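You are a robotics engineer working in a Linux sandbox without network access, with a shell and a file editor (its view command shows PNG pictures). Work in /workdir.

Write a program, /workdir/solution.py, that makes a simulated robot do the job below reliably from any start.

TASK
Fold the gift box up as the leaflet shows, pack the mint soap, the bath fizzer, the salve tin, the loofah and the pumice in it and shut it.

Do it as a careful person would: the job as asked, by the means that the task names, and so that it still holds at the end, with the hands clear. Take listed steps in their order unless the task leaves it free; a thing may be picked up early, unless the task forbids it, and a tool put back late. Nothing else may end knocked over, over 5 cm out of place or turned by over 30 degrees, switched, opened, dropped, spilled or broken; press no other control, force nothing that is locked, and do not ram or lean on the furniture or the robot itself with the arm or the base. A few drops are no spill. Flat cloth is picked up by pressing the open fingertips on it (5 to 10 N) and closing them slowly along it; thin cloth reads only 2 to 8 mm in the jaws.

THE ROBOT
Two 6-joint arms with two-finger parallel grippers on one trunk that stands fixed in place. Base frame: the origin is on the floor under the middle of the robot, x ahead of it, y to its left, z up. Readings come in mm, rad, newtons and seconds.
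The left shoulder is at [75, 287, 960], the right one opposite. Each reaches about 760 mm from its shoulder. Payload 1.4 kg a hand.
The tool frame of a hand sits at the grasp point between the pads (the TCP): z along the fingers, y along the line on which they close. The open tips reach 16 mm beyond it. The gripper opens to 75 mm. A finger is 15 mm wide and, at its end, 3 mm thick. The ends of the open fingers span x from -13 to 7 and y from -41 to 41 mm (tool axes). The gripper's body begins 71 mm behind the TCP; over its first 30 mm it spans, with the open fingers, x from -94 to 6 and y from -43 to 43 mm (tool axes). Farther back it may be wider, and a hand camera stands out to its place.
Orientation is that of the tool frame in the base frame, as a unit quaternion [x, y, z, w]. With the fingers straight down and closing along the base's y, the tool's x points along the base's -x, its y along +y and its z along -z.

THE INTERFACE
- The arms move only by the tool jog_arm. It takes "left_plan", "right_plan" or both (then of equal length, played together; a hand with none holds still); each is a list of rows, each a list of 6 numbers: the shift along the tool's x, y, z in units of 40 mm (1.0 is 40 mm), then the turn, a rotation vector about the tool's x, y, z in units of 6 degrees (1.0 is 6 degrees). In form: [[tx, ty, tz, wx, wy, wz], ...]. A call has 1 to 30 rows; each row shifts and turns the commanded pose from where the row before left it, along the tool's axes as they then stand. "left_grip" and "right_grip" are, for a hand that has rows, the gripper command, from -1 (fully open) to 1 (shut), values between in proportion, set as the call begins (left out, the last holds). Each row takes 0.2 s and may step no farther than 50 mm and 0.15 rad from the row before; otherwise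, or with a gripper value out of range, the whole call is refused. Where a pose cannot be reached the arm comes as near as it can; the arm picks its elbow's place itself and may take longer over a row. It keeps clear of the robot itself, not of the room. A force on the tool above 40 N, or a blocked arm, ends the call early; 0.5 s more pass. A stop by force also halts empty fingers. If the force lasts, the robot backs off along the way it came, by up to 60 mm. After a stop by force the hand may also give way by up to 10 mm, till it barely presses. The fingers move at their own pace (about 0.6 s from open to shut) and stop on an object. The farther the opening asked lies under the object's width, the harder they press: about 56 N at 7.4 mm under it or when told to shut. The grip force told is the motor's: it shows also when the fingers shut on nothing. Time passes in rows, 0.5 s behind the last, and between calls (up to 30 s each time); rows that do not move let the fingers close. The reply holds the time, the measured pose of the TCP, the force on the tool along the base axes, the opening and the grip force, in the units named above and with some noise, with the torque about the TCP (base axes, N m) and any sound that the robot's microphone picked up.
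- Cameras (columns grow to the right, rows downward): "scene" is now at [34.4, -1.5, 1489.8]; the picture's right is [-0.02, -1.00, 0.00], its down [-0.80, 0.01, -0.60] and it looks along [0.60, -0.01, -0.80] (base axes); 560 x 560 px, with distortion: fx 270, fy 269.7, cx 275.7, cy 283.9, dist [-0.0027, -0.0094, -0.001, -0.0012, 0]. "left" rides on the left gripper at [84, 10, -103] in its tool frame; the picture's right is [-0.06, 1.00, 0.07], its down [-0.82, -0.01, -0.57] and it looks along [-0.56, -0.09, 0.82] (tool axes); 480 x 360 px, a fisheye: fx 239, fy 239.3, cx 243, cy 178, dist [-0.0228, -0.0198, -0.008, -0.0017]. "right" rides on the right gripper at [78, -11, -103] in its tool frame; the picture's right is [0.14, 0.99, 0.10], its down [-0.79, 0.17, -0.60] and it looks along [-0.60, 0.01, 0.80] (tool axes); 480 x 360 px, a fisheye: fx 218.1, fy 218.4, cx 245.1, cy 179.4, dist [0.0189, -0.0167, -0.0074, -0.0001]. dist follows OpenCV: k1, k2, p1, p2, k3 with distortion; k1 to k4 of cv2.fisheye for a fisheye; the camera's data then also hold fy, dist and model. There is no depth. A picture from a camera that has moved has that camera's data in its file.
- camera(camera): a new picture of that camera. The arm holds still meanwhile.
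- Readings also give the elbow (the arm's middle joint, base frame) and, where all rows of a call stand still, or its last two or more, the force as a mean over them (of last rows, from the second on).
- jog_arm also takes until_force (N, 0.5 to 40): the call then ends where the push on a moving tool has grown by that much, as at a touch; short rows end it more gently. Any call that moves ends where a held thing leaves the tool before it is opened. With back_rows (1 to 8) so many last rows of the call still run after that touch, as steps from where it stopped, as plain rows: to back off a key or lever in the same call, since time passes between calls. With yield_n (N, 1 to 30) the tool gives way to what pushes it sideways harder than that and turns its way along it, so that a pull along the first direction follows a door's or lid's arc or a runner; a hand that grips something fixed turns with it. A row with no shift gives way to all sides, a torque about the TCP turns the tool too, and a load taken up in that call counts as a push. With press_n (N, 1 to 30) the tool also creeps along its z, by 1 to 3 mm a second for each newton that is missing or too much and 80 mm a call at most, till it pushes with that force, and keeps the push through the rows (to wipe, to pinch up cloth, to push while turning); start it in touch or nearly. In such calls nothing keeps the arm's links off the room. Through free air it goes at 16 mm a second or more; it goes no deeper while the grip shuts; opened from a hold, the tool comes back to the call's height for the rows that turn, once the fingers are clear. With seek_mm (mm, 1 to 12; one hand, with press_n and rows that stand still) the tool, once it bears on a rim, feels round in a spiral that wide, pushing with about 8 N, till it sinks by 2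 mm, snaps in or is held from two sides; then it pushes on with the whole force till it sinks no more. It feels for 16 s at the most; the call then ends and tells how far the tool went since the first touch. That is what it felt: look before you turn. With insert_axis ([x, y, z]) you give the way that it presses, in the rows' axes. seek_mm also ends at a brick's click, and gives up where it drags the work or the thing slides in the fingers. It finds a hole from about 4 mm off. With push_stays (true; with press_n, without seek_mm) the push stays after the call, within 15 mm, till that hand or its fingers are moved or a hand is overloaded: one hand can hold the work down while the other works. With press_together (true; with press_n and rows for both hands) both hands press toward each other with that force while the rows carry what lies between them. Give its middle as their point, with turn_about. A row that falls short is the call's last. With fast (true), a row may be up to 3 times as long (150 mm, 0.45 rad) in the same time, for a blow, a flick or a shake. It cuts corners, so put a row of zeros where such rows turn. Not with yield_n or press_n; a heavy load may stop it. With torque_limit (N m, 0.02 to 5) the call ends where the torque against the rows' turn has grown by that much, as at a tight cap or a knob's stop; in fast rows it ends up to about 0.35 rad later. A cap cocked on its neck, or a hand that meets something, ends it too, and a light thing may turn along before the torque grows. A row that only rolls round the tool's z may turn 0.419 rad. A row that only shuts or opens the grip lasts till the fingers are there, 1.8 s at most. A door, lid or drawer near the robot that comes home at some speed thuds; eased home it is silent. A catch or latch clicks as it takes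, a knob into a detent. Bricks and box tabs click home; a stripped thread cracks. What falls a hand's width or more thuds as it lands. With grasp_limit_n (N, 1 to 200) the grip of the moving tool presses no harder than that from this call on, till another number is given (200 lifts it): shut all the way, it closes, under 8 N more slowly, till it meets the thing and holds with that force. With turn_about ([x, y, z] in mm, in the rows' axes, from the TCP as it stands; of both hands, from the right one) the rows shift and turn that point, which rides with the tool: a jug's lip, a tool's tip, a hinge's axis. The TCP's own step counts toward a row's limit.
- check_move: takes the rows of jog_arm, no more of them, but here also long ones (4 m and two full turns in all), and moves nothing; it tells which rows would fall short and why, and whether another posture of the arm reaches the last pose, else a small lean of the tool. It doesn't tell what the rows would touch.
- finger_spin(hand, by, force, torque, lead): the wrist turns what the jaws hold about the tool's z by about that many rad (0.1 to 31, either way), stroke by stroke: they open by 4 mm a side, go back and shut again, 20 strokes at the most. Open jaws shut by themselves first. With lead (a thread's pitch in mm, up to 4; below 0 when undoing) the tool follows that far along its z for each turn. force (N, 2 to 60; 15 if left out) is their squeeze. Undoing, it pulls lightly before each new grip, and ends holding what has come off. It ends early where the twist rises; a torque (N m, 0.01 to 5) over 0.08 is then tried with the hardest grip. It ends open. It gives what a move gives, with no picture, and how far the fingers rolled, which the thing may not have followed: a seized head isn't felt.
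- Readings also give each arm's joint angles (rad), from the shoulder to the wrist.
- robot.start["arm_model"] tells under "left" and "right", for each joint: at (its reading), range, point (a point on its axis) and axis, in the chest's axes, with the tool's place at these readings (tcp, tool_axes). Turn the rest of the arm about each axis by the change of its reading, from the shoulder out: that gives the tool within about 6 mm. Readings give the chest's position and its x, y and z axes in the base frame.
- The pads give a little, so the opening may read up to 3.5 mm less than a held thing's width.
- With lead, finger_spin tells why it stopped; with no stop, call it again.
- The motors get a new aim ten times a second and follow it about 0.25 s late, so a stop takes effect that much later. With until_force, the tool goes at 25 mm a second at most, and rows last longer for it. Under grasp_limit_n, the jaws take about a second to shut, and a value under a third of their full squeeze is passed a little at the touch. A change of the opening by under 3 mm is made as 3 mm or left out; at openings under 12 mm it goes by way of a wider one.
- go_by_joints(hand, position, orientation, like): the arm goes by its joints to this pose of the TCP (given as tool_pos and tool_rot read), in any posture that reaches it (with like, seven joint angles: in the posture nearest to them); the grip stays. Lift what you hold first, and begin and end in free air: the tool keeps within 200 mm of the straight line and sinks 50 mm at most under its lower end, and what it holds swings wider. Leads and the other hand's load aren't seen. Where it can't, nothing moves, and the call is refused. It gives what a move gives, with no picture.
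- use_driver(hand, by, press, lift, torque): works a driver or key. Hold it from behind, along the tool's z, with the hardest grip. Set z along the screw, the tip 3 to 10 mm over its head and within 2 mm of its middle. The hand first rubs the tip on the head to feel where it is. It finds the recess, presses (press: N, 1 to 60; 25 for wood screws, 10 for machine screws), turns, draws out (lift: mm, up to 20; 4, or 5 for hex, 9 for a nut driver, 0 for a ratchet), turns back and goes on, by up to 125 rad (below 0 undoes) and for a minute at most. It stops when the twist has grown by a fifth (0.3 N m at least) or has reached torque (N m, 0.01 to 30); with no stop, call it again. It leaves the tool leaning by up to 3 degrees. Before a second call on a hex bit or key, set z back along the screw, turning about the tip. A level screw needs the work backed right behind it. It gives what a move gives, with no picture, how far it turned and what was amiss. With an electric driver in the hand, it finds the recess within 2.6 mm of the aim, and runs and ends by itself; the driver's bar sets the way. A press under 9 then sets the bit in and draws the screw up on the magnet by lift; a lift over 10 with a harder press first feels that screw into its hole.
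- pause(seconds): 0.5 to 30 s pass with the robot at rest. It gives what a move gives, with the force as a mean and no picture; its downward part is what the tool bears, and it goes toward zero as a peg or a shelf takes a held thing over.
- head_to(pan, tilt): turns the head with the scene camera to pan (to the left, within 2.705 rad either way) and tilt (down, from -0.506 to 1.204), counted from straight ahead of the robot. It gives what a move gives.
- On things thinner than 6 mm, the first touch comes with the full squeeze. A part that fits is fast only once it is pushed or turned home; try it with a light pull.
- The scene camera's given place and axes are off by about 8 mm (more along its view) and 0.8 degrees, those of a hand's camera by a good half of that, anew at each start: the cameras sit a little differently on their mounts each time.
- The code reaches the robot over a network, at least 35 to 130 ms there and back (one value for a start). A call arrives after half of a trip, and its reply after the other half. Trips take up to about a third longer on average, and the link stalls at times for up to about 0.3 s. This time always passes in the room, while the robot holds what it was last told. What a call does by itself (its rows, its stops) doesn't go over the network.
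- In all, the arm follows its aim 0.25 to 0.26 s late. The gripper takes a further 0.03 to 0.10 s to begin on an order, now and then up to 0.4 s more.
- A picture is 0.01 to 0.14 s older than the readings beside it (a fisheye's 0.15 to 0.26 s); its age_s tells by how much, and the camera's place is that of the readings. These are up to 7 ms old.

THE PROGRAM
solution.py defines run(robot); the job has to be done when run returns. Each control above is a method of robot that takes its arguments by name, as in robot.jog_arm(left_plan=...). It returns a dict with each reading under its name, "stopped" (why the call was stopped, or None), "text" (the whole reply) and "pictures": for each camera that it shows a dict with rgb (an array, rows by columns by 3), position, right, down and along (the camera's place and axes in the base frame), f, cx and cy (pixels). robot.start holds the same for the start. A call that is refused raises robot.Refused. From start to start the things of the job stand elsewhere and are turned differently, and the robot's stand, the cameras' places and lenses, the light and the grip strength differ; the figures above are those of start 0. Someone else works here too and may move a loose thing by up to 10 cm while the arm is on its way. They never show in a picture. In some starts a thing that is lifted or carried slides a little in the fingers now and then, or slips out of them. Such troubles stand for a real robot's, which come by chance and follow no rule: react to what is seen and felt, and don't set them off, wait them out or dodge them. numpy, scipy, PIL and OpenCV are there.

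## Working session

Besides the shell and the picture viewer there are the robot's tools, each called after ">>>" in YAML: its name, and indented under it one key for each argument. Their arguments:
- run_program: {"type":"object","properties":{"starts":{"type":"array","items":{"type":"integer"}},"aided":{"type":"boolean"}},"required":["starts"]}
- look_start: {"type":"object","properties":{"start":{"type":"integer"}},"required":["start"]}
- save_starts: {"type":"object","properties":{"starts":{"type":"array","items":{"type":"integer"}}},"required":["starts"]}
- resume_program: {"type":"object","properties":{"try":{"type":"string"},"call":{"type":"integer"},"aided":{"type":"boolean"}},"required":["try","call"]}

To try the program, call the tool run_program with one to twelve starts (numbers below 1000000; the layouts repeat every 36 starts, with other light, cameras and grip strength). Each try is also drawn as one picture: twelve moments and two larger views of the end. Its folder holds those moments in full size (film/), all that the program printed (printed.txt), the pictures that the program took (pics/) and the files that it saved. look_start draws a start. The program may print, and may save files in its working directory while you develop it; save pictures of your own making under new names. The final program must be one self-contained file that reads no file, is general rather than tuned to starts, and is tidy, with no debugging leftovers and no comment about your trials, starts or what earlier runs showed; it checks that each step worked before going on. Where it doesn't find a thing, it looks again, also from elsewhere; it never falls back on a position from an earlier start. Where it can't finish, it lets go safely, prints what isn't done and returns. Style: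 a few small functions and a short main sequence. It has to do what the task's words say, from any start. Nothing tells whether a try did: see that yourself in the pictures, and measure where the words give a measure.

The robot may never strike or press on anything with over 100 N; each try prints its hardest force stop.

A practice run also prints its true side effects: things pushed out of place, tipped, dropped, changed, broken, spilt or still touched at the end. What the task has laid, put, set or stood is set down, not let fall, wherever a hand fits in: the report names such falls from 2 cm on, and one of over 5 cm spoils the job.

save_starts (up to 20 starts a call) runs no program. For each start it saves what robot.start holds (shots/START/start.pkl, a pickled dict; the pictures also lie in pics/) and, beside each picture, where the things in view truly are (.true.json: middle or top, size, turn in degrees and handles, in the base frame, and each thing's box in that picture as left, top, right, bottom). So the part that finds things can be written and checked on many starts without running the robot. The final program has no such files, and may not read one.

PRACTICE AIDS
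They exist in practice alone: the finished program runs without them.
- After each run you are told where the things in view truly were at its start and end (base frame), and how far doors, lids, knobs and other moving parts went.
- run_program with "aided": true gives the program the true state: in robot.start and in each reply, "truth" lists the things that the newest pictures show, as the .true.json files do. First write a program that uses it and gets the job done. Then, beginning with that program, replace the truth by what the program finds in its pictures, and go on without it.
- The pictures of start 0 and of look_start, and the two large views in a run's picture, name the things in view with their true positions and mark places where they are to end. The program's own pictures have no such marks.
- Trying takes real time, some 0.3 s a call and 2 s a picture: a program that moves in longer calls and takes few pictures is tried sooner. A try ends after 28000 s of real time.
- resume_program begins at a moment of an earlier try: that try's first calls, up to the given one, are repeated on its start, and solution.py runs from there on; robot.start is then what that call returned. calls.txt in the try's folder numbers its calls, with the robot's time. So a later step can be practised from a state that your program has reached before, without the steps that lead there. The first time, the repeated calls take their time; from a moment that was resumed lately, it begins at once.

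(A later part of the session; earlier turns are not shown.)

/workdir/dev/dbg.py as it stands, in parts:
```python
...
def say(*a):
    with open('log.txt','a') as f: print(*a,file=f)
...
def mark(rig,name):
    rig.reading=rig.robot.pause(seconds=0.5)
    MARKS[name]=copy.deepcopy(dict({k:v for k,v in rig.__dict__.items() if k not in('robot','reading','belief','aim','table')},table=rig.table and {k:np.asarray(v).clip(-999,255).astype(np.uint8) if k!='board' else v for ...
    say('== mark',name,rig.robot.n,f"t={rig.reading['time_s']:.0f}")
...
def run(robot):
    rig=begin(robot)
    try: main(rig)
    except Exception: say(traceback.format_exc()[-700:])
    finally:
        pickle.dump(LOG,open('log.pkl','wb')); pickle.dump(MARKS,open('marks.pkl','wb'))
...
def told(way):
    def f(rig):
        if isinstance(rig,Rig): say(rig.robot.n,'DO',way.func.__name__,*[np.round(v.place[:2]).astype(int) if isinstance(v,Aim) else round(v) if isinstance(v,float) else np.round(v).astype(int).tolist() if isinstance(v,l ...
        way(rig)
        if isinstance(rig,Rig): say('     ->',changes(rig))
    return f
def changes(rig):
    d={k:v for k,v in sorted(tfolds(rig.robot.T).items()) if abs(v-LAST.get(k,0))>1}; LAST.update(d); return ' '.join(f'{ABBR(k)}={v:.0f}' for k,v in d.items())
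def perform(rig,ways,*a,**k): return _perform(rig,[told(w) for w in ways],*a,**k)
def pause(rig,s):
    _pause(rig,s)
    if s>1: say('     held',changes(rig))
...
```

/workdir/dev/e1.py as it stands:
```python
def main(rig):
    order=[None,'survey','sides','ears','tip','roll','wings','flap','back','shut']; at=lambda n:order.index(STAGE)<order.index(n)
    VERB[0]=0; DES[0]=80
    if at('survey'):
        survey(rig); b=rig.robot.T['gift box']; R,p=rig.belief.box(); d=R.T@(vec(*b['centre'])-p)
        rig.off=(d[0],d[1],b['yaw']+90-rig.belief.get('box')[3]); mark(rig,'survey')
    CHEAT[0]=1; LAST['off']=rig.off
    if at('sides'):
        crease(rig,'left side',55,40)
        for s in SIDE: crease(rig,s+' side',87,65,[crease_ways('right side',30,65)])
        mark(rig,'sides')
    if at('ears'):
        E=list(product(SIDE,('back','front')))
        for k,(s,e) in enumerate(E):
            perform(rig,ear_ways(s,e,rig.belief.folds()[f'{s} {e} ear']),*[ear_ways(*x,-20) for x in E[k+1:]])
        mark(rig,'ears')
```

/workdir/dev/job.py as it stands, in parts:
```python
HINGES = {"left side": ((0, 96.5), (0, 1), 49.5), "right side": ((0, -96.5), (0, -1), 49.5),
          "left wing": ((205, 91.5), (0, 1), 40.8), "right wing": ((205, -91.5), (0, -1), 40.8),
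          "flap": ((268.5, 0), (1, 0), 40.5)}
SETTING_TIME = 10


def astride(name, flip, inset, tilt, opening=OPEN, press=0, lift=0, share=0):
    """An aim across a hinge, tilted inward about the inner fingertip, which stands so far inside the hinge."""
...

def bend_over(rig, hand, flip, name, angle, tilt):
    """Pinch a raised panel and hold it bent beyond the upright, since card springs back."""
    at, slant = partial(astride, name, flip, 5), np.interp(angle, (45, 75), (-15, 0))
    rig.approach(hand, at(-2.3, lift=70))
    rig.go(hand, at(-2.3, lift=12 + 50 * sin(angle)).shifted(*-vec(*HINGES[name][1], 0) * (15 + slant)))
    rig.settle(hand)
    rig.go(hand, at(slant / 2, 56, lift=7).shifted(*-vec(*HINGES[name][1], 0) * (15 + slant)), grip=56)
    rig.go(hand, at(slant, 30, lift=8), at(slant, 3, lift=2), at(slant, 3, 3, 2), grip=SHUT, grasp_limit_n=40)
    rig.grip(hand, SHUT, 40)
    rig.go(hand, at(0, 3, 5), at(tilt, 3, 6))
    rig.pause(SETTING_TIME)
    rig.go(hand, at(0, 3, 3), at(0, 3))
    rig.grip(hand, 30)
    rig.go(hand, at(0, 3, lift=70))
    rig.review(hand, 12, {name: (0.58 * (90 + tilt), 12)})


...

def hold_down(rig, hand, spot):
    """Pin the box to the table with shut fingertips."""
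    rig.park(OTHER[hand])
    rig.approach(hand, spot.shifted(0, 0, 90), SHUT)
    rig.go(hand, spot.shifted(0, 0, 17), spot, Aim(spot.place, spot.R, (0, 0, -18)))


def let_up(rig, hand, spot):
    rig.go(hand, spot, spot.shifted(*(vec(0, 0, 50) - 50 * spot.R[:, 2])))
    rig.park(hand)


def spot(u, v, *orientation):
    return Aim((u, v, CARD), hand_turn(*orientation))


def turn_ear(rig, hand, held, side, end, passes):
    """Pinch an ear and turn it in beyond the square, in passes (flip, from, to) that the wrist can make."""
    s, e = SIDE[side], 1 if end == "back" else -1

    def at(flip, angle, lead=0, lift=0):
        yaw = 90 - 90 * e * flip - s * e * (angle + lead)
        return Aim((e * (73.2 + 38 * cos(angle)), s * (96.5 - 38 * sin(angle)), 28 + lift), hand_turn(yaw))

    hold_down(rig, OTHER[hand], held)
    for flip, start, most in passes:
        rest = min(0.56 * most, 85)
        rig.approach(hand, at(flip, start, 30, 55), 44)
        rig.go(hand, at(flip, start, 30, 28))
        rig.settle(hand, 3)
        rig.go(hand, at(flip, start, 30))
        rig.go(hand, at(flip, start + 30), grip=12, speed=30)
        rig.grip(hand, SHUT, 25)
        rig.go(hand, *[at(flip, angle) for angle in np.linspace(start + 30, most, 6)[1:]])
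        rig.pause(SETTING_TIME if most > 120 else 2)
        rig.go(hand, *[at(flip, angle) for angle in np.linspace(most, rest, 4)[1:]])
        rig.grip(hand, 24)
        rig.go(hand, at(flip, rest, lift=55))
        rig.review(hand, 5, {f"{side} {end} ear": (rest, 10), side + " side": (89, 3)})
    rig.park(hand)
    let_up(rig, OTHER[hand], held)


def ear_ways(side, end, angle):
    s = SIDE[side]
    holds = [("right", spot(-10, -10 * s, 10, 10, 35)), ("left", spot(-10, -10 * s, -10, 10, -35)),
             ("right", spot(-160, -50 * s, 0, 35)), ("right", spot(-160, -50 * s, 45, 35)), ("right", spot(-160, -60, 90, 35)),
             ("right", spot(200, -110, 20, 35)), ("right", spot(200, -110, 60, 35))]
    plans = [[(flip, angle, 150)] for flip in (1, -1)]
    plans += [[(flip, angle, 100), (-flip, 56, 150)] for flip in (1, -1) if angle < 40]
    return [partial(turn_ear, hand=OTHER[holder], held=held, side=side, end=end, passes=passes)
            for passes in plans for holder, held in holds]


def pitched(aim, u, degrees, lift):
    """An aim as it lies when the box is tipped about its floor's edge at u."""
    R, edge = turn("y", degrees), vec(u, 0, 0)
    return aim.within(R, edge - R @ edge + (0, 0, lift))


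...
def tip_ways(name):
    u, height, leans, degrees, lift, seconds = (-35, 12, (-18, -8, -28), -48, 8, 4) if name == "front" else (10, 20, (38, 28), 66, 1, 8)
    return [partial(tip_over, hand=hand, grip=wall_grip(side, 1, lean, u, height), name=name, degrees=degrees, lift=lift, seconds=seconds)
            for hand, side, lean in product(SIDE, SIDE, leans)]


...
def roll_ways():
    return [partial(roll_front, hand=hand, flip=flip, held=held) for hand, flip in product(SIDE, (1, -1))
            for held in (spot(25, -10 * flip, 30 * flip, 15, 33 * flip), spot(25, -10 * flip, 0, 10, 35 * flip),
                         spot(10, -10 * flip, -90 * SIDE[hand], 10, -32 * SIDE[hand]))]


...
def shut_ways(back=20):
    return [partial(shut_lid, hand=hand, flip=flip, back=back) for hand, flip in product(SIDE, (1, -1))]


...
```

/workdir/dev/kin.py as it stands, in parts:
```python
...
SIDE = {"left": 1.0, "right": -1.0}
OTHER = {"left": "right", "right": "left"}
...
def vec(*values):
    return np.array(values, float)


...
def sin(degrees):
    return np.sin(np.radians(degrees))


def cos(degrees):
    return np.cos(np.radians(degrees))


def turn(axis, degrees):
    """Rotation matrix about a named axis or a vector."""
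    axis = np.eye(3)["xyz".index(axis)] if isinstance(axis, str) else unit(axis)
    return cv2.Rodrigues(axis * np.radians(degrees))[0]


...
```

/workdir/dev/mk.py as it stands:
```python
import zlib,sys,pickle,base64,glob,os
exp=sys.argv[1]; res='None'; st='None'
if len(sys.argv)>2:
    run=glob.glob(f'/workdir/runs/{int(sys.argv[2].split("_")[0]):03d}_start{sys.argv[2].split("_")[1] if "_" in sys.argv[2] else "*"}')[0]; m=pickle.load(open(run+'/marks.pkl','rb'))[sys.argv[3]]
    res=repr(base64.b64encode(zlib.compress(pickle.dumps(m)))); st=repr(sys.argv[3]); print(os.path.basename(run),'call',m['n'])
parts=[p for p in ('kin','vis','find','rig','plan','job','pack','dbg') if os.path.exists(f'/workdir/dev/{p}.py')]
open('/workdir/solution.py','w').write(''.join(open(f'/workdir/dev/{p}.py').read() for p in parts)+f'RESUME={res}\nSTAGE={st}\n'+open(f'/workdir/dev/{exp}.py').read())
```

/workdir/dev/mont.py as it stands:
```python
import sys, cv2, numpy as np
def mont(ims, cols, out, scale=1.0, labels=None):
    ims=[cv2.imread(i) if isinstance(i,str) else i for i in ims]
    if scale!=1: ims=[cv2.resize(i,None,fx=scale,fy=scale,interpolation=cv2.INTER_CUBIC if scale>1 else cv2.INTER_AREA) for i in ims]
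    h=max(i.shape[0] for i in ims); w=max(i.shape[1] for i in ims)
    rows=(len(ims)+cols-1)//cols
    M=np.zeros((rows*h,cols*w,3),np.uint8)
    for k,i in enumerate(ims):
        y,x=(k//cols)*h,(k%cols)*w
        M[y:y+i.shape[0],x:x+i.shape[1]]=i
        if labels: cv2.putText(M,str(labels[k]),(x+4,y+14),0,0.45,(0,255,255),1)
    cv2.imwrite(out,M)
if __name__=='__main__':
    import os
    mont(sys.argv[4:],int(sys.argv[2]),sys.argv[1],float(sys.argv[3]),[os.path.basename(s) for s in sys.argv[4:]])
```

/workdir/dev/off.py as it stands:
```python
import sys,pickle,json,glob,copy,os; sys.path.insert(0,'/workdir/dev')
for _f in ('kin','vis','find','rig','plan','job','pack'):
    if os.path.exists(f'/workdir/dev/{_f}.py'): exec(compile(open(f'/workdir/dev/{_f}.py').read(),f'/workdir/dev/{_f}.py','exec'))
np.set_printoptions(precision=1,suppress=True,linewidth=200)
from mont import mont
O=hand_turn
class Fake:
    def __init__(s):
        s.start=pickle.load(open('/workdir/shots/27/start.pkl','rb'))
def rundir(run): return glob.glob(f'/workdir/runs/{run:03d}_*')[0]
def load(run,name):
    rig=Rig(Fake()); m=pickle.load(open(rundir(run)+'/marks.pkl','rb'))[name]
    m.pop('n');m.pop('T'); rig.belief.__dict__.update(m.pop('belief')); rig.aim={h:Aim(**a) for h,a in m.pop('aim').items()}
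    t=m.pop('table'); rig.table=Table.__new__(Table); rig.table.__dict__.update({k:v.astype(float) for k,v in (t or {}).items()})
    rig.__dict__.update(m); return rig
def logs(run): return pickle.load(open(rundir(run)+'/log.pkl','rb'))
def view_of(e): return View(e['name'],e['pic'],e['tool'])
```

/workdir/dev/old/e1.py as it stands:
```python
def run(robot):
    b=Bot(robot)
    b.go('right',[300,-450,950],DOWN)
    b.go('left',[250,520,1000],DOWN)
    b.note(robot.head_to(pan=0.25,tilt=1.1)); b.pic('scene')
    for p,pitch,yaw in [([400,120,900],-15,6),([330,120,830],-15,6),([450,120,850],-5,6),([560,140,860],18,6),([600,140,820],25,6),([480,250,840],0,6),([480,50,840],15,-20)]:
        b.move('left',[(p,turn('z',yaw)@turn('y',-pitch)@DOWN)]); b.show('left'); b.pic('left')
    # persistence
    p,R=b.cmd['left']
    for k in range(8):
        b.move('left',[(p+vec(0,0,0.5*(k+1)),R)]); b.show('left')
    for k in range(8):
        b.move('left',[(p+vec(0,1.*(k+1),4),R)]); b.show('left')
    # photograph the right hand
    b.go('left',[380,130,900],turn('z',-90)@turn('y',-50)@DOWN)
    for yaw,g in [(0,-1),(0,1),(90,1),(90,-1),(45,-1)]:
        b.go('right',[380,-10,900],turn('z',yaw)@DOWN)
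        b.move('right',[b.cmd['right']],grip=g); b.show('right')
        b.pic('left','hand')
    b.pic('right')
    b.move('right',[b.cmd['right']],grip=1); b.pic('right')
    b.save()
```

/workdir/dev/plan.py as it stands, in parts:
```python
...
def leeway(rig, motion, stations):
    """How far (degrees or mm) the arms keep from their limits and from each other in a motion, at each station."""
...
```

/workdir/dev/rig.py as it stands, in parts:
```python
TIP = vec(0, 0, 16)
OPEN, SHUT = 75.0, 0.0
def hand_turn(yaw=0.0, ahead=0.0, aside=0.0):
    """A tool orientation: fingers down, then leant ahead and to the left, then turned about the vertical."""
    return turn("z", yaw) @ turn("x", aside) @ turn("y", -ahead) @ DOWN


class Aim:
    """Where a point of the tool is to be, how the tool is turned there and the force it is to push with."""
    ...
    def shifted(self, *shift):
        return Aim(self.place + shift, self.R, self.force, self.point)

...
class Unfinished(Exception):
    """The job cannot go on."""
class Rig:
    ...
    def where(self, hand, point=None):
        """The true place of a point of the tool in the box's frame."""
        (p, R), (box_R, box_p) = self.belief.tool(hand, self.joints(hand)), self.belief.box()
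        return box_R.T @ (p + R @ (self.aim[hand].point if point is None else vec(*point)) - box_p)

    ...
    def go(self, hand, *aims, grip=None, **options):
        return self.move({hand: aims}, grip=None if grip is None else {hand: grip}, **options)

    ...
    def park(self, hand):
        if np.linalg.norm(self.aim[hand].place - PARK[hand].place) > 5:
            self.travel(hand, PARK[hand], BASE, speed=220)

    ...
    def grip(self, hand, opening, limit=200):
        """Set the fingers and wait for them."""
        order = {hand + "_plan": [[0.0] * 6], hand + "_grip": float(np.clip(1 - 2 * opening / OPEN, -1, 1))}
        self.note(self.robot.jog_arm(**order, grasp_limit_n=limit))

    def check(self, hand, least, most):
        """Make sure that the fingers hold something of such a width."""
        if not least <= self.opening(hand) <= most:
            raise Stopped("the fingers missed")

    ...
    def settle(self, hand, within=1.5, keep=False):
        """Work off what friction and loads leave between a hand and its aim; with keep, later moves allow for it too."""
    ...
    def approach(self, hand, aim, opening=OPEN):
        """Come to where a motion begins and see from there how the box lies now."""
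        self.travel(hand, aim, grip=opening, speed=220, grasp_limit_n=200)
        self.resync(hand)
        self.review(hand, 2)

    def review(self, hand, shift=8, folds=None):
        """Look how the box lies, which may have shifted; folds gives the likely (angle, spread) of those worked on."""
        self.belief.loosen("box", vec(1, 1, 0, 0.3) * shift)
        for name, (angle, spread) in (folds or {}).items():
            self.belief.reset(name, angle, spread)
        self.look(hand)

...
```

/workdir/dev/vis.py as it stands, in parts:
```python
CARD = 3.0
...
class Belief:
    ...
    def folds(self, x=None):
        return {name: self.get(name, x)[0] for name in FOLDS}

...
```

View /tmp/a.png

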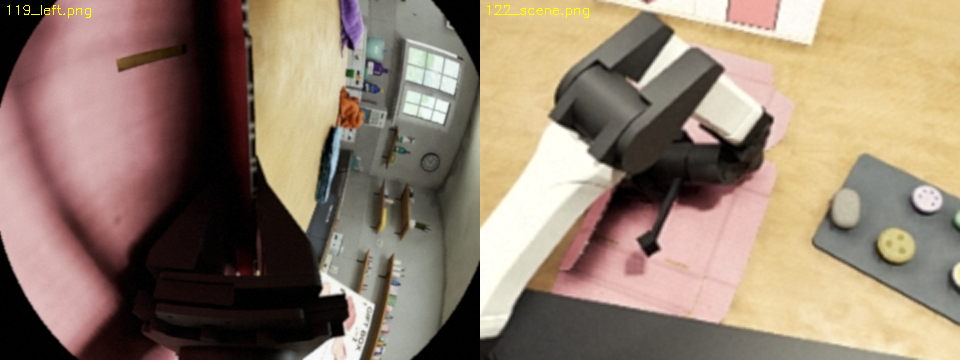

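```bash
cd /workdir; python3 - <<'E'
s=open('dev/job.py').read()
a=s.index("def bend_over"); b=s.index("def hold_down")
s=s[:a]+'''def scoop_up(rig, hand, flip, name, angle):
    """Get a finger under a raised panel, pinch the panel upright and bend it a little beyond."""
    at, inward = partial(astride, name, flip, 5), -vec(*HINGES[name][1], 0) * np.interp(angle, (35, 60), (0, 10))
    rig.approach(hand, at(-2.3, lift=70))
    rig.go(hand, at(-2.3, lift=12 + 50 * sin(angle)).shifted(*inward))
    rig.settle(hand)
    rig.go(hand, at(-8, 56, lift=7).shifted(*inward), grip=56)
    rig.go(hand, at(-15, 30, lift=8), at(-15, 3, lift=2), at(-15, 3, 3, 2), grip=SHUT, grasp_limit_n=40)
    rig.grip(hand, SHUT, 40)
    rig.go(hand, at(0, 3, 3, 2), at(30, 3, 3, 3))
    rig.pause(2)
    rig.go(hand, at(-10, 3, 2, 2), at(-10, 3, lift=2))
    rig.grip(hand, 36)
    rig.go(hand, at(0, 3, lift=70))
    rig.review(hand, 12, {name: (66, 10)})


def bend_over(rig, hand, flip, name, angle, most):
    """Pinch a standing panel and hold it bent far over, since card springs back."""
    def at(fold, depth=18, press=0):
        R = astride(name, flip, 0, fold - 90).R
        return Aim((*HINGES[name][0], CARD / 2), R, (0, 0, -press), TIP + (0, 0, depth))

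    start, rest = max(angle, 75), SPRING * most
    rig.approach(hand, at(90, 100), 44)
    rig.go(hand, at(start, 60))
    rig.settle(hand)
    rig.go(hand, at(start))
    rig.grip(hand, SHUT, 45)
    rig.check(hand, 1.0, 6.0)
    rig.go(hand, at(90, press=4), at(most - 25, press=4), at(most, press=4))
    rig.pause(SETTING_TIME)
    rig.go(hand, at(most - 25, press=3), at(rest, press=2), at(rest))
    rig.grip(hand, 30)
    rig.go(hand, at(rest, 60), at(90, 100))
    rig.review(hand, 12, {name: (rest, 5)})


def crease_ways(name, angle, goal):
    motion = lift_edge if angle < 22 else scoop_up if angle < 55 else partial(bend_over, most=goal / SPRING)
    return [partial(motion, hand=hand, flip=flip, name=name, angle=max(angle, 0)) for hand, flip in product(SIDE, (1, -1))]


def crease(rig, name, goal, later=(), front=-20, short=4):
    """Work on a panel until it stands at an angle by itself, or little short of it."""
    for _ in range(9):
        angle = rig.belief.folds()[name]
        if angle >= goal - short:
            return
        perform(rig, crease_ways(name, angle, goal), crease_ways(name, 70, goal), *later, front=front)
    raise Unfinished(f"the {name} does not stay up")


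'''+s[b:]
s=s.replace("SETTING_TIME = 10","SETTING_TIME = 10\nSPRING = 0.59")
open('dev/job.py','w').write(s)
s=open('dev/e1.py').read()
s=s.replace("crease(rig,'left side',55,40)","crease(rig,'left side',90,short=35)").replace("crease(rig,s+' side',87,65,[crease_ways('right side',30,65)])","crease(rig,s+' side',90,[crease_ways('right side',70,90)])")
open('dev/e1.py','w').write(s)
s=open('dev/dbg.py').read()
s=s.replace("        way(rig)\n","        way(rig)\n        if isinstance(rig,Rig): BUDGET[0]-=1\n").replace("def perform(rig,ways,*a,**k): return","BUDGET=[999]\ndef perform(rig,ways,*a,**k):\n    if BUDGET[0]<=0: raise SystemError('budget')\n    return")
s=s.replace("except Exception: say(traceback.format_exc()[-700:])","except (Unfinished,SystemError) as e: say('END',e)\n    except Exception: say(traceback.format_exc()[-700:])")
open('dev/dbg.py','w').write(s)
E
sed -i 's/VERB\[0\]=0; DES\[0\]=80/VERB[0]=0; DES[0]=80; BUDGET[0]=14/' dev/e1.py; python3 dev/mk.py e1 78_27 survey
```

```text
078_start27 call 25
```

>>> resume_program:
  try: "078_start27"
  call: 25
  aided: true

```text
start 27: the program ran to its end; ended at 412 s after 243 calls; force stops 0; side effects: none; picture: runs/080_start27/film.png
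truly, at the start (base frame, mm): gift box middle [368.0, 120.0, 733.0], turned -84.0 degrees; mint soap middle [384.0, -274.0, 752.0], turned 57.0 degrees; gift box inside top [370.0, 121.0, 735.0], turned -84.0 degrees; bath fizzer middle [412.0, -210.0, 752.0], turned -143.0 degrees; salve tin middle [305.0, -267.0, 752.0], turned -82.0 degrees; loofah middle [333.0, -169.0, 753.0]; pumice middle [378.0, -97.0, 753.0], turned 0.0 degrees; gift box front wall middle [267.0, 110.0, 733.0], turned to -0.0 degrees (shut 90.0, open 0.0); gift box wall top middle [240.0, 107.0, 733.0], turned to -0.0 degrees (shut 90.0, open 0.0); gift box inner wall middle [212.0, 104.0, 733.0], turned to -0.0 degrees (shut 90.0, open 0.0); treats board middle [362.0, -198.0, 736.0], turned 159.0 degrees; gift box right front ear middle [279.0, -11.0, 733.0], turned to -0.0 degrees (shut 90.0, open 0.0); gift box right side middle [381.0, 0.0, 733.0], turned to 0.0 degrees (shut 90.0, open 0.0); gift box left front ear middle [253.0, 230.0, 733.0], turned to -0.0 degrees (shut 90.0, open 0.0); gift box left side middle [355.0, 241.0, 733.0], turned to 0.0 degrees (shut 90.0, open 0.0); gift box back wall middle [469.0, 131.0, 733.0], turned to -0.0 degrees (shut 90.0, open 0.0)
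truly, at the end (base frame, mm): gift box middle [303.0, 182.0, 733.0], turned -34.0 degrees; mint soap middle [384.0, -274.0, 752.0], turned 57.0 degrees; gift box inside top [304.0, 184.0, 735.0], turned -34.0 degrees; bath fizzer middle [412.0, -210.0, 752.0], turned -143.0 degrees; salve tin middle [305.0, -267.0, 752.0], turned -81.0 degrees; loofah middle [333.0, -169.0, 753.0]; pumice middle [378.0, -97.0, 753.0], turned 0.0 degrees; gift box left lid wing middle [324.0, 410.0, 733.0], turned to 0.1 degrees (shut 90.0, open 0.0); gift box lid flap middle [465.0, 421.0, 733.0], turned to 0.0 degrees (shut 90.0, open 0.0); gift box left back ear middle [288.0, 286.0, 760.0], turned to 82.0 degrees (shut 90.0, open 0.0); gift box lid middle [414.0, 346.0, 733.0], turned to 0.0 degrees (shut 90.0, open 0.0); treats board middle [362.0, -198.0, 736.0], turned 159.0 degrees; gift box left side middle [222.0, 238.0, 758.0], turned to 86.1 degrees (shut 90.0, open 0.0); gift box back wall middle [360.0, 266.0, 733.0], turned to -0.0 degrees (shut 90.0, open 0.0); gift box right back ear middle [411.0, 206.0, 763.0], turned to 74.7 degrees (shut 90.0, open 0.0); gift box right lid wing middle [507.0, 286.0, 733.0], turned to 0.0 degrees (shut 90.0, open 0.0)
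truly, parts that move: gift box front wall turns from 90 (shut) to 0 (open) degrees: -0 at the start, -0.1 to 0.4 on the way, 0 at the end; gift box wall top turns from 90 (shut) to 0 (open) degrees: -0 at the start, -0.2 to -0 on the way, -0.2 at the end; gift box inner wall turns from 90 (shut) to 0 (open) degrees: -0 at the start, -0 to 0.2 on the way, 0.2 at the end; gift box right front ear turns from 90 (shut) to 0 (open) degrees: -0 at the start, -31.2 to 0.1 on the way, -14.7 at the end; gift box right side turns from 90 (shut) to 0 (open) degrees: 0 at the start, 0 to 149 on the way, 77.8 at the end; gift box left front ear turns from 90 (shut) to 0 (open) degrees: -0 at the start, -30.2 to 136 on the way, 80.6 at the end; gift box left side turns from 90 (shut) to 0 (open) degrees: 0 at the start, 0 to 148.7 on the way, 86.1 at the end; gift box back wall turns from 90 (shut) to 0 (open) degrees: -0 at the start, -0.7 to 0.8 on the way, -0 at the end
```

```bash
cd /workdir; dev/L
```

```text
25 DO lift_edge left 1 left side 0 @ [365 124 7]
 -> ls=9
38 DO lift_edge left 1 left side 9 @ [365 125 7]
 -> ls=24
51 DO scoop_up left 1 left side 24 @ [368 116 8]
 held ls=116
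 -> ls=64
67 carry left left [371.9 106.6 7.7] -> [336. 172. -10.]
81 DO bend_over 153 left 1 left side 64 @ [341 162 -9]
 held lbe=-31 lfe=-30 ls=149
 -> lbe=-14 lfe=-14 ls=88
96 DO lift_edge left -1 right side 0 @ [340 159 -9]
 -> rs=14
109 DO lift_edge left -1 right side 14 @ [340 157 -9]
 -> rs=26
122 DO scoop_up left -1 right side 26 @ [342 164 -9]
 held rs=120
 -> rs=66
138 DO bend_over 153 left -1 right side 66 @ [343 165 -9]
 held rbe=-32 rfe=-31 rs=149
 -> rbe=-15 rfe=-15 rs=88
== mark sides 153 t=204
154 DO turn_ear left [200 -110] left back [[1, -14, 100], [-1, 56, 150]] @ [345 166 -9]
 held lbe=99 ls=90
 held lbe=142 ls=87 lid=1
 -> lbe=82
193 carry left left [349.1 171.3 -11.3] -> [348. 248. -40.]
207 DO turn_ear left [200 -110] left front [[-1, -14, 150]] @ [353 247 -39]
 held lfe=136 lid=0
 -> lfe=81
230 carry left right [350.5 245.7 -39.3] -> [324. 191. 50.]
245 DO turn_ear left [-160 -60] right back [[-1, -15, 150]] @ [319 183 50]
 held rbe=126 rs=80
 -> rbe=75 rs=78
END there is no room to work on the box
```

```bash
cd /workdir
python3 - <<'E'
import pickle
for r,k in (('050','ears'),('055','roll')):
    m=pickle.load(open(f'/workdir/runs/{r}_start27/marks.pkl','rb'))[k]
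    print({n[9:]:t['now'] for n,t in m['T'].items() if 'now' in t and abs(t['now'])>2})
s=open('/workdir/dev/job.py').read()
s=s.replace("(73.2 + 38 * cos(angle)), s * (96.5 - 38 * sin(angle)), 28 + lift)","(73.2 + 41 * cos(angle)), s * (96.5 - 41 * sin(angle)), 32 + lift)").replace("angle, 150)]","angle, 136)]").replace("56, 150)]","56, 136)]").replace("rest = min(0.56 * most, 85)","rest = 0.57 * most")
open('/workdir/dev/job.py','w').write(s)
E
cat > dev/feas.py <<'E'
exec(open('/workdir/dev/off.py').read())
XS,YS=np.arange(220,521,15),np.arange(-60,441,15)
def sheet(rig,rows,hs=(-40,-20,0,20,40,60,80,100),out='/tmp/a.png'):
    ims=[];lab=[]
    for name,groups in rows.items():
        for h in hs:
            st=np.array(list(product(XS,YS,[h])),float); im=np.zeros((len(XS),len(YS),3),np.uint8)
            for c,ways in zip((1,2,0),groups):
                a=np.max([leeway(rig,w,st) for w in ways],0).reshape(im.shape[:2]); im[...,c]=np.where(a>7,120+np.clip(a-7,0,13)*10,0)
            im=cv2.resize(im[::-1,::-1],None,fx=5,fy=5,interpolation=cv2.INTER_NEAREST)
            for x in (300,400,500): im[(XS[-1]-x)*5//15+2,::3]=160
            for y in (0,100,200,300,400): im[::3,(YS[-1]-y)*5//15+2]=160
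            im[0]=255; im[:,0]=255; ims.append(im); lab.append(f'{name} {h}')
    mont(ims,len(hs),out,1,lab)
def byhand(ways): return [[w for w in ways if w.keywords['hand']==h] for h in SIDE]
E
cat > /tmp/t.py <<'E'
exec(open('/workdir/dev/feas.py').read())
rig=load(80,'sides')
rows={f'{s[0]}{e[0]}e':byhand(ear_ways(s,e,-14)) for s,e in product(SIDE,('back','front'))}
rows['tip']=byhand(tip_ways('front')); rows['roll']=byhand(roll_ways())
sheet(rig,rows)
E
python3 /tmp/t.py
```

```text
{'right front ear': 86.0, 'right side': 90.4, 'left front ear': 87.5, 'left side': 91.9, 'left back ear': 86.9, 'right back ear': 87.6}
{'front wall': 89.4, 'wall top': 89.4, 'inner wall': 89.8, 'right front ear': 89.6, 'right side': 90.1, 'left front ear': 89.6, 'left side': 90.1, 'left back ear': 86.9, 'right back ear': 87.3}
```

View /tmp/a.png

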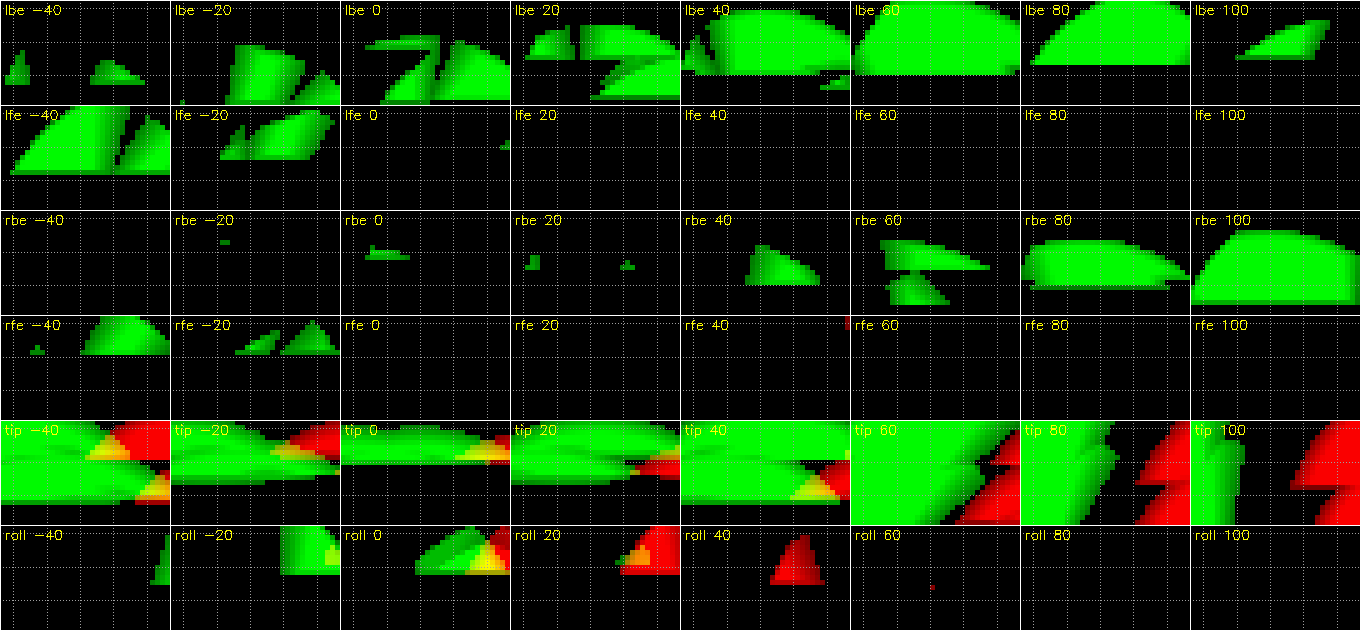

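```bash
cd /workdir; sed -n '/^def nudge/,$p' dev/old/e9.py; sed -n 42,57p dev/old/ex.py; sed 's/  */ /g' runs/050_start27/log.txt | tail -42 | cut -c1-120
```

```text
def nudge(rig,hand,s):
    P=lambda v,w,F=0:Aim((0,s*v,w),O(0,8,-s*20),(0,-s*F,0))
    rig.go(hand,P(125,90),P(125,38),P(97,38,1.5),P(125,38),P(125,90),speed=80)
def main(rig):
    DES[0]=60
    if STAGE=='lears':
        VERB[0]=0; hold(rig,'left',0,10,18); VERB[0]=1; sync(rig,'left')
        flatten(rig,'right',-1)
        ear(rig,'right',-1,1,-40); ear(rig,'right',-1,-1,-40); ear(rig,'right',-1,-1,45); nudge(rig,'right',-1)
        VERB[0]=0; away(rig,'right'); ease(rig,'left'); VERB[0]=1
        mark(rig,'ears')
    h='left'; G=lambda r=10:wall(1,-35,90,ahead=-18,r=r)
    rig.go(h,G(90),grip=30); sync(rig,h); rig.go(h,G()); rig.grip(h,0)
    rig.go(h,pitched(G(),-76.5,-24,4),pitched(G(),-76.5,-48,8)); wait(rig,4,h); rig.go(h,pitched(G(),-76.5,-24,4),G()); rig.grip(h,30); rig.go(h,G(90))
    sync(rig,h); VERB[0]=0; away(rig,h); hold(rig,"right",25,-10,18,O(30,15,33)); VERB[0]=1
    mark(rig,'hold')
def hold(rig,hand,u,v,press=16,R=None):
    s=SIDE[hand]; R=O(-10*s,10,-35*s) if R is None else R
    rig.go(hand,*leant(rig,hand,[Aim((u,v,100),R),Aim((u,v,20),R),Aim((u,v,3),R),Aim((u,v,3),R,(0,0,-press))]),grip=0)
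def ease(rig,hand):
    a=rig.aim[hand]; rig.go(hand,Aim(a.place,a.R),Aim(a.place+(0,0,100),a.R),frame=BASE)
def away(rig,hand):
    s=SIDE[hand]; rig.go(hand,*leant(rig,hand,[Aim((0,200*s,120),O(0,5,-20*s))]))
def ear(rig,hand,s,e,now=0,top=165):
    yaw=0 if e>0 else 30*s if now<25 else -120*s
    if e<0 and now<25: top=100
    def P(a,lift=0):
        c,n=np.cos(np.radians(a)),np.sin(np.radians(a)); r=np.interp(a,(45,120),(43,38))
        b=np.radians(max(a,0)); push=vec(-e*np.sin(b),-s*np.cos(b),0)
        return Aim((e*(73.2+r*c),s*(100-r*n),np.interp(a,(45,100),(15,36))+lift),turn(np.cross(push,(0,0,1)),np.interp(a,(45,130),(22,5)))@O(yaw))
    rig.go(hand,P(now-30,65),P(now-30),grip=0); rig.go(hand,*[P(a) for a in np.linspace(now-10,top-10,6)],speed=80); wait(rig,3,hand)
    rig.go(hand,P(top*.66),P(top*.36),P(top*.36,60),speed=80)
162 r [ 0 -124 28] [ 0 -125 29] F [1 0 1] w0 L [ 8 30] | [ 2 -2 -1] -0.6 lbe=87 lfe=88 ls=92 rbe=-0.8 rfe=-0.9 rs=80
163 r [ 0 -66 24] [ -1 -70 29] F [ -5 -10 8] w0 L [ 8 13] | rbe=-6.6 rfe=-6.6 rs=138
164 r [ 0 -64 21] [ -2 -66 25] F [ 1 -5 13] w0 L [ 8 13] | rbe=-21 rfe=-21 rs=144
 est 147.77396827884527
165 r [ 0 -64 21] [ -2 -64 22] F [ 1 -8 16] w0 L [ 8 13] | rbe=-33 rfe=-33 rs=149
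 est 153.60199862961215
166 r [ 0 -65 23] [ -1 -65 23] F [-1 -4 8] w0 L [ 8 13] | rbe=-42 rfe=-42 rs=150
167 wait10 r [ 0 -65 23] [ -1 -65 23] F [ 1 -3 8] w0 L [ 8 13] | rbe=-44 rfe=-44
168 r [ 0 -124 98] [ -3 -126 92] F [ 0 0 -2] w0 L [ 8 29] | rbe=-23 rfe=-23 rs=90
169 r [ 88 -140 15] [ 87 -139 18] F [ 7 4 -1] w0 L [ 0 22] | 
170 r [ 39 -84 36] [ 46 -82 36] F [7 8 0] w0 L [8 5] DESYNCr67 | rbe=154 rs=80
171 wait3 r [ 39 -84 36] [ 45 -82 35] F [1 0 0] w0 L [8 5] | 
172 r [ 95 -64 80] [ 93 -66 73] F [ 7 5 -2] w0 L [ 4 26] | rbe=88
173 r [ -88 -140 15] [ -89 -141 17] F [-1 1 1] w0 L [ 0 22] | 
174 r [-73 -60 32] [-100 -90 21] F [-6 -9 -1] w0 L [ 8 -5] | rfe=32 rs=92
175 wait3 r [-73 -60 32] [-100 -90 21] F [-3 -5 1] w0 L [ 8 -5] | 
176 r [-108 -75 75] [-109 -77 71] F [ 1 1 -1] w0 L [ 4 17] | rfe=11 rs=89
177 r [-115 -89 15] [-115 -83 16] F [-2 -2 1] w0 L [ 6 22] | rfe=27
178 r [-39 -84 36] [-42 -80 38] F [-4 -7 0] w0 L [ 2 -3] gap6 | rfe=151 rs=77
179 wait3 r [-39 -84 36] [-42 -80 38] F [-2 -2 1] w0 L [ 2 -3] gap5 | 
180 r [-95 -64 80] [-97 -65 76] F [ 1 2 -1] w0 L [16 10] | rfe=86
182 r [ 0 -125 90] [ -4 -126 85] F [-1 -1 -2] w0 L [ 8 20] | rs=90
== mark ears 185 t=316
186 l [-35 97 92] [-34 95 93] F [-4 2 1] w30 L [-18 0] | 
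189 l [-35 97 12] [-33 94 13] F [-2 1 2] w30 L [-18 0] | 
191 l [-57 96 47] [-60 94 47] F [1 2 3] w2 L [24 0] | [-30 -5 54] -0.6 tilt41 front=36 inner=1.6 lfe=87 ls=90 rs=90 top=
192 wait4 l [-57 96 47] [-60 94 46] F [1 0 1] w2 L [24 0] | 
193 l [-35 97 12] [-37 94 14] F [-4 1 2] w2 L [-18 0] | [-6 -7 0] -1.6 front=17 rfe=85 top=1.4
195 l [-35 97 92] [-36 95 89] F [ 3 -1 -2] w30 L [-19 0] | [-6 -7 -1] -1.6 
== mark hold 200 t=339
```

```bash
cd /workdir; python3 - <<'E'
s=open('dev/job.py').read()
a=s.index("def turn_ear"); b=s.index("def pitched")
s=s[:a]+'''def push_ear(rig, side, end, yaw, angle):
    """Sweep an ear far round with shut fingers; they rise at first, so that its lower edge does not catch."""
    s, e = SIDE[side], 1 if end == "back" else -1

    def at(sweep, lift=0):
        radius, height, lean = (np.interp(sweep, (-15, 60, 120), values) for values in ((43, 41, 38), (10, 36, 35), (28, 18, 3)))
        place = (e * (73.2 + radius * cos(sweep)), s * (100 - radius * sin(sweep)), height + lift)
        return Aim(place, turn("x", -s * lean) @ hand_turn(s * yaw))

    start = min(angle, 30) - 38
    rig.approach(side, at(start, 80), SHUT)
    rig.go(side, at(start))
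    rig.go(side, *[at(sweep) for sweep in np.linspace(start, 148, 8)[1:]], speed=80)
    rig.pause(3)
    rig.go(side, at(105), at(55), at(55, 70), speed=80)
    rig.review(side, 3, {f"{side} {end} ear": (80, 12), side + " side": (82, 5)})


def tuck_ears(rig, side, held, yaw, ears):
    """Turn in the ears of a side while the other hand pins the box, and set the side upright again."""
    def at(v, w, push=0):
        return Aim((0, SIDE[side] * v, w), turn("x", -20 * SIDE[side]) @ hand_turn(0, 8), (0, -SIDE[side] * push, 0))

    hold_down(rig, OTHER[side], held)
    for end, angle in ears.items():
        push_ear(rig, side, end, yaw, angle)
    rig.go(side, at(130, 100), at(130, 38))
    rig.go(side, at(97, 38, 1.5), at(125, 38), at(125, 110), speed=80)
    rig.review(side, 3, {side + " side": (89, 3)})
    rig.park(side)
    let_up(rig, OTHER[side], held)


def ear_ways(side, ears):
    s = SIDE[side]
    return [partial(tuck_ears, side=side, held=spot(0, -10 * s, s * turned, 10, 35 * s), yaw=yaw, ears=ears)
            for yaw, turned in product((0, -40, -80, 30), (10, -20, 40))]


'''+s[b:]
open('dev/job.py','w').write(s)
s=open('dev/e1.py').read()
s=s[:s.index("        E=list")]+'''        E=lambda s:ear_ways(s,{e:rig.belief.folds()[f'{s} {e} ear'] for e in ('back','front')})
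        for s in SIDE: perform(rig,E(s),E('right'),tip_ways('front'),roll_ways())
        mark(rig,'ears')
    if at('tip'):
        perform(rig,tip_ways('front'),roll_ways(),front=-115); mark(rig,'tip')
    if at('roll'):
        perform(rig,roll_ways(),front=-115); mark(rig,'roll')
'''
open('dev/e1.py','w').write(s)
E
cat > /tmp/t.py <<'E'
exec(open('/workdir/dev/feas.py').read())
rig=load(80,'sides')
rows={'ears':[ear_ways(s,{'back':-14,'front':-14}) for s in SIDE]}
for n in ('side','wing'): rows[n]=[crease_ways(f'{s} {n}',70,90) for s in SIDE]
rows['flap']=[crease_ways('flap',70,73),crease_ways('flap',0,73)]
rows['back']=byhand(tip_ways('back')); rows['shut']=byhand(shut_ways())
sheet(rig,rows)
E
python3 /tmp/t.py; python3 dev/mk.py e1 80_27 sides
```

```text
080_start27 call 153
```

View /tmp/a.png

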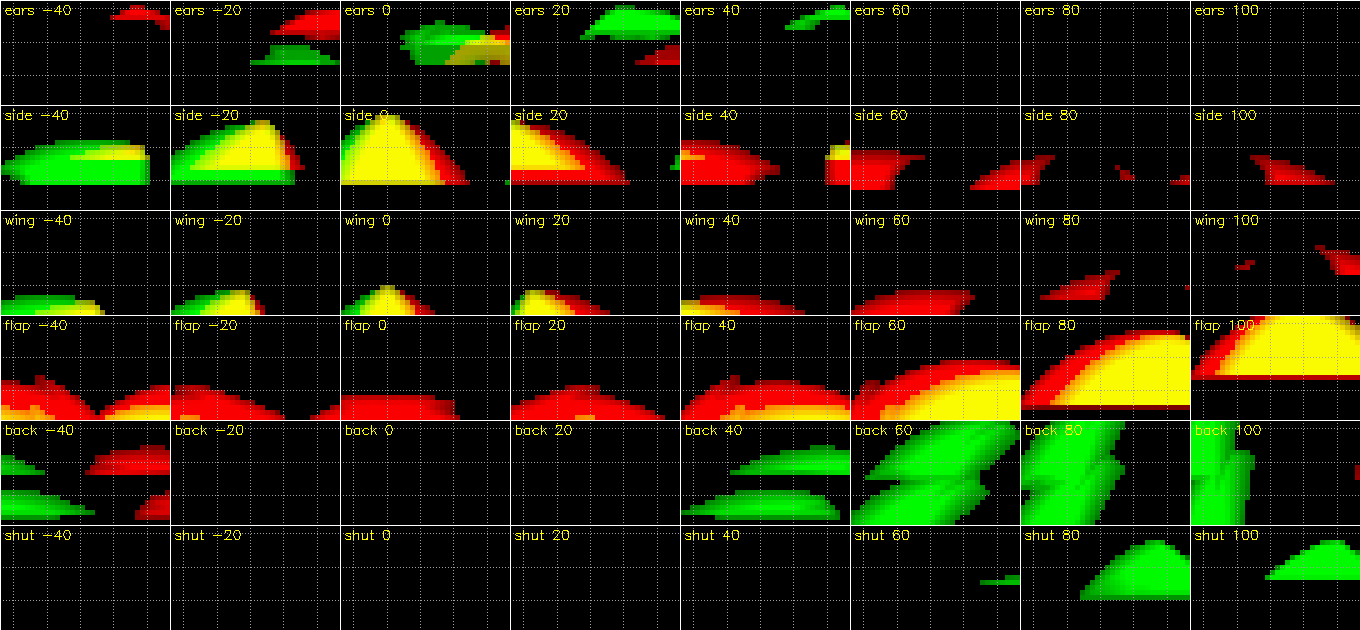

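>>> resume_program:
  try: "080_start27"
  call: 153
  aided: true

```text
start 27: the program ran to its end; ended at 418 s after 143 calls; force stops 0; side effects: none; picture: runs/081_start27/film.png
truly, at the start (base frame, mm): gift box middle [368.0, 120.0, 733.0], turned -84.0 degrees; mint soap middle [384.0, -274.0, 752.0], turned 57.0 degrees; gift box inside top [370.0, 121.0, 735.0], turned -84.0 degrees; bath fizzer middle [412.0, -210.0, 752.0], turned -143.0 degrees; salve tin middle [305.0, -267.0, 752.0], turned -82.0 degrees; loofah middle [333.0, -169.0, 753.0]; pumice middle [378.0, -97.0, 753.0], turned 0.0 degrees; gift box front wall middle [267.0, 110.0, 733.0], turned to -0.0 degrees (shut 90.0, open 0.0); gift box wall top middle [240.0, 107.0, 733.0], turned to -0.0 degrees (shut 90.0, open 0.0); gift box inner wall middle [212.0, 104.0, 733.0], turned to -0.0 degrees (shut 90.0, open 0.0); treats board middle [362.0, -198.0, 736.0], turned 159.0 degrees; gift box right front ear middle [279.0, -11.0, 733.0], turned to -0.0 degrees (shut 90.0, open 0.0); gift box right side middle [381.0, 0.0, 733.0], turned to 0.0 degrees (shut 90.0, open 0.0); gift box left front ear middle [253.0, 230.0, 733.0], turned to -0.0 degrees (shut 90.0, open 0.0); gift box left side middle [355.0, 241.0, 733.0], turned to 0.0 degrees (shut 90.0, open 0.0); gift box back wall middle [469.0, 131.0, 733.0], turned to -0.0 degrees (shut 90.0, open 0.0)
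truly, at the end (base frame, mm): gift box middle [358.0, 139.0, 733.0], turned -51.0 degrees; mint soap middle [384.0, -274.0, 752.0], turned 57.0 degrees; gift box inside top [359.0, 140.0, 735.0], turned -51.0 degrees; bath fizzer middle [412.0, -210.0, 752.0], turned -143.0 degrees; salve tin middle [305.0, -267.0, 752.0], turned -81.0 degrees; loofah middle [333.0, -169.0, 753.0]; pumice middle [378.0, -97.0, 753.0], turned 0.0 degrees; gift box wall top middle [301.0, 93.0, 783.0], turned to 80.5 degrees (shut 90.0, open 0.0); gift box right front ear middle [343.0, 41.0, 758.0], turned to 89.6 degrees (shut 90.0, open 0.0); gift box inner wall middle [304.0, 95.0, 759.0], turned to 98.6 degrees (shut 90.0, open 0.0); gift box front wall middle [298.0, 91.0, 758.0], turned to 89.5 degrees (shut 90.0, open 0.0); gift box right side middle [419.0, 65.0, 758.0], turned to 90.4 degrees (shut 90.0, open 0.0); gift box left front ear middle [259.0, 145.0, 758.0], turned to 89.6 degrees (shut 90.0, open 0.0); gift box right back ear middle [460.0, 134.0, 758.0], turned to 84.6 degrees (shut 90.0, open 0.0); gift box left side middle [297.0, 214.0, 758.0], turned to 90.3 degrees (shut 90.0, open 0.0); gift box left back ear middle [373.0, 241.0, 758.0], turned to 83.7 degrees (shut 90.0, open 0.0)
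truly, parts that move: gift box front wall turns from 90 (shut) to 0 (open) degrees: -0 at the start, -0 to 90.6 on the way, 89.5 at the end; gift box wall top turns from 90 (shut) to 0 (open) degrees: -0 at the start, -0 to 98.2 on the way, 80.5 at the end; gift box inner wall turns from 90 (shut) to 0 (open) degrees: -0 at the start, -0 to 110.7 on the way, 98.6 at the end; gift box right front ear turns from 90 (shut) to 0 (open) degrees: -0 at the start, -31.2 to 144.3 on the way, 89.6 at the end; gift box right side turns from 90 (shut) to 0 (open) degrees: 0 at the start, 0 to 149 on the way, 90.4 at the end; gift box left front ear turns from 90 (shut) to 0 (open) degrees: -0 at the start, -30.2 to 146.8 on the way, 89.6 at the end; gift box left side turns from 90 (shut) to 0 (open) degrees: 0 at the start, 0 to 148.7 on the way, 90.3 at the end; gift box back wall turns from 90 (shut) to 0 (open) degrees: -0 at the start, -1.5 to 0.3 on the way, -0.2 at the end
```

```bash
cd /workdir; dev/L
```

```text
154 DO tuck_ears left [0 -10] -80 {'back': np.float64(-14.5), 'front': np.float64(-14.2)} @ [345 166 -9]
 held lbe=148 lfe=-14 ls=88 rbe=-15 rfe=-15 rs=88
 held lbe=84 lfe=147 ls=85
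 -> lfe=83 ls=89
186 carry left left [345.1 165.3 -9.3] -> [336. 96. 10.]
200 DO tuck_ears right [0 10] -80 {'back': np.float64(-15.1), 'front': np.float64(-14.7)} @ [335 96 10]
 held rbe=149 rs=84
 held rbe=85 rfe=144
 -> rfe=82 rs=89
== mark ears 233 t=332
233 carry left left [334.8 96.5 9.7] -> [360. 153. 40.]
246 DO tip_over left [-35 -96] front -48 8 4 @ [359 146 40]
 held back=-2 front=34 inner=6 rfe=84 top=7
 -> back=-0 front=16 inner=1 rfe=81 top=1
== mark tip 262 t=369
262 DO roll_front right -1 [25 10] @ [356 142 40]
 held front=86 inner=3 ls=85 rfe=89 rs=84 top=4
 ~~ 290 heard click, click
 -> front=90 inner=99 lfe=90 ls=90 rs=90 top=80
== mark roll 296 t=418
```

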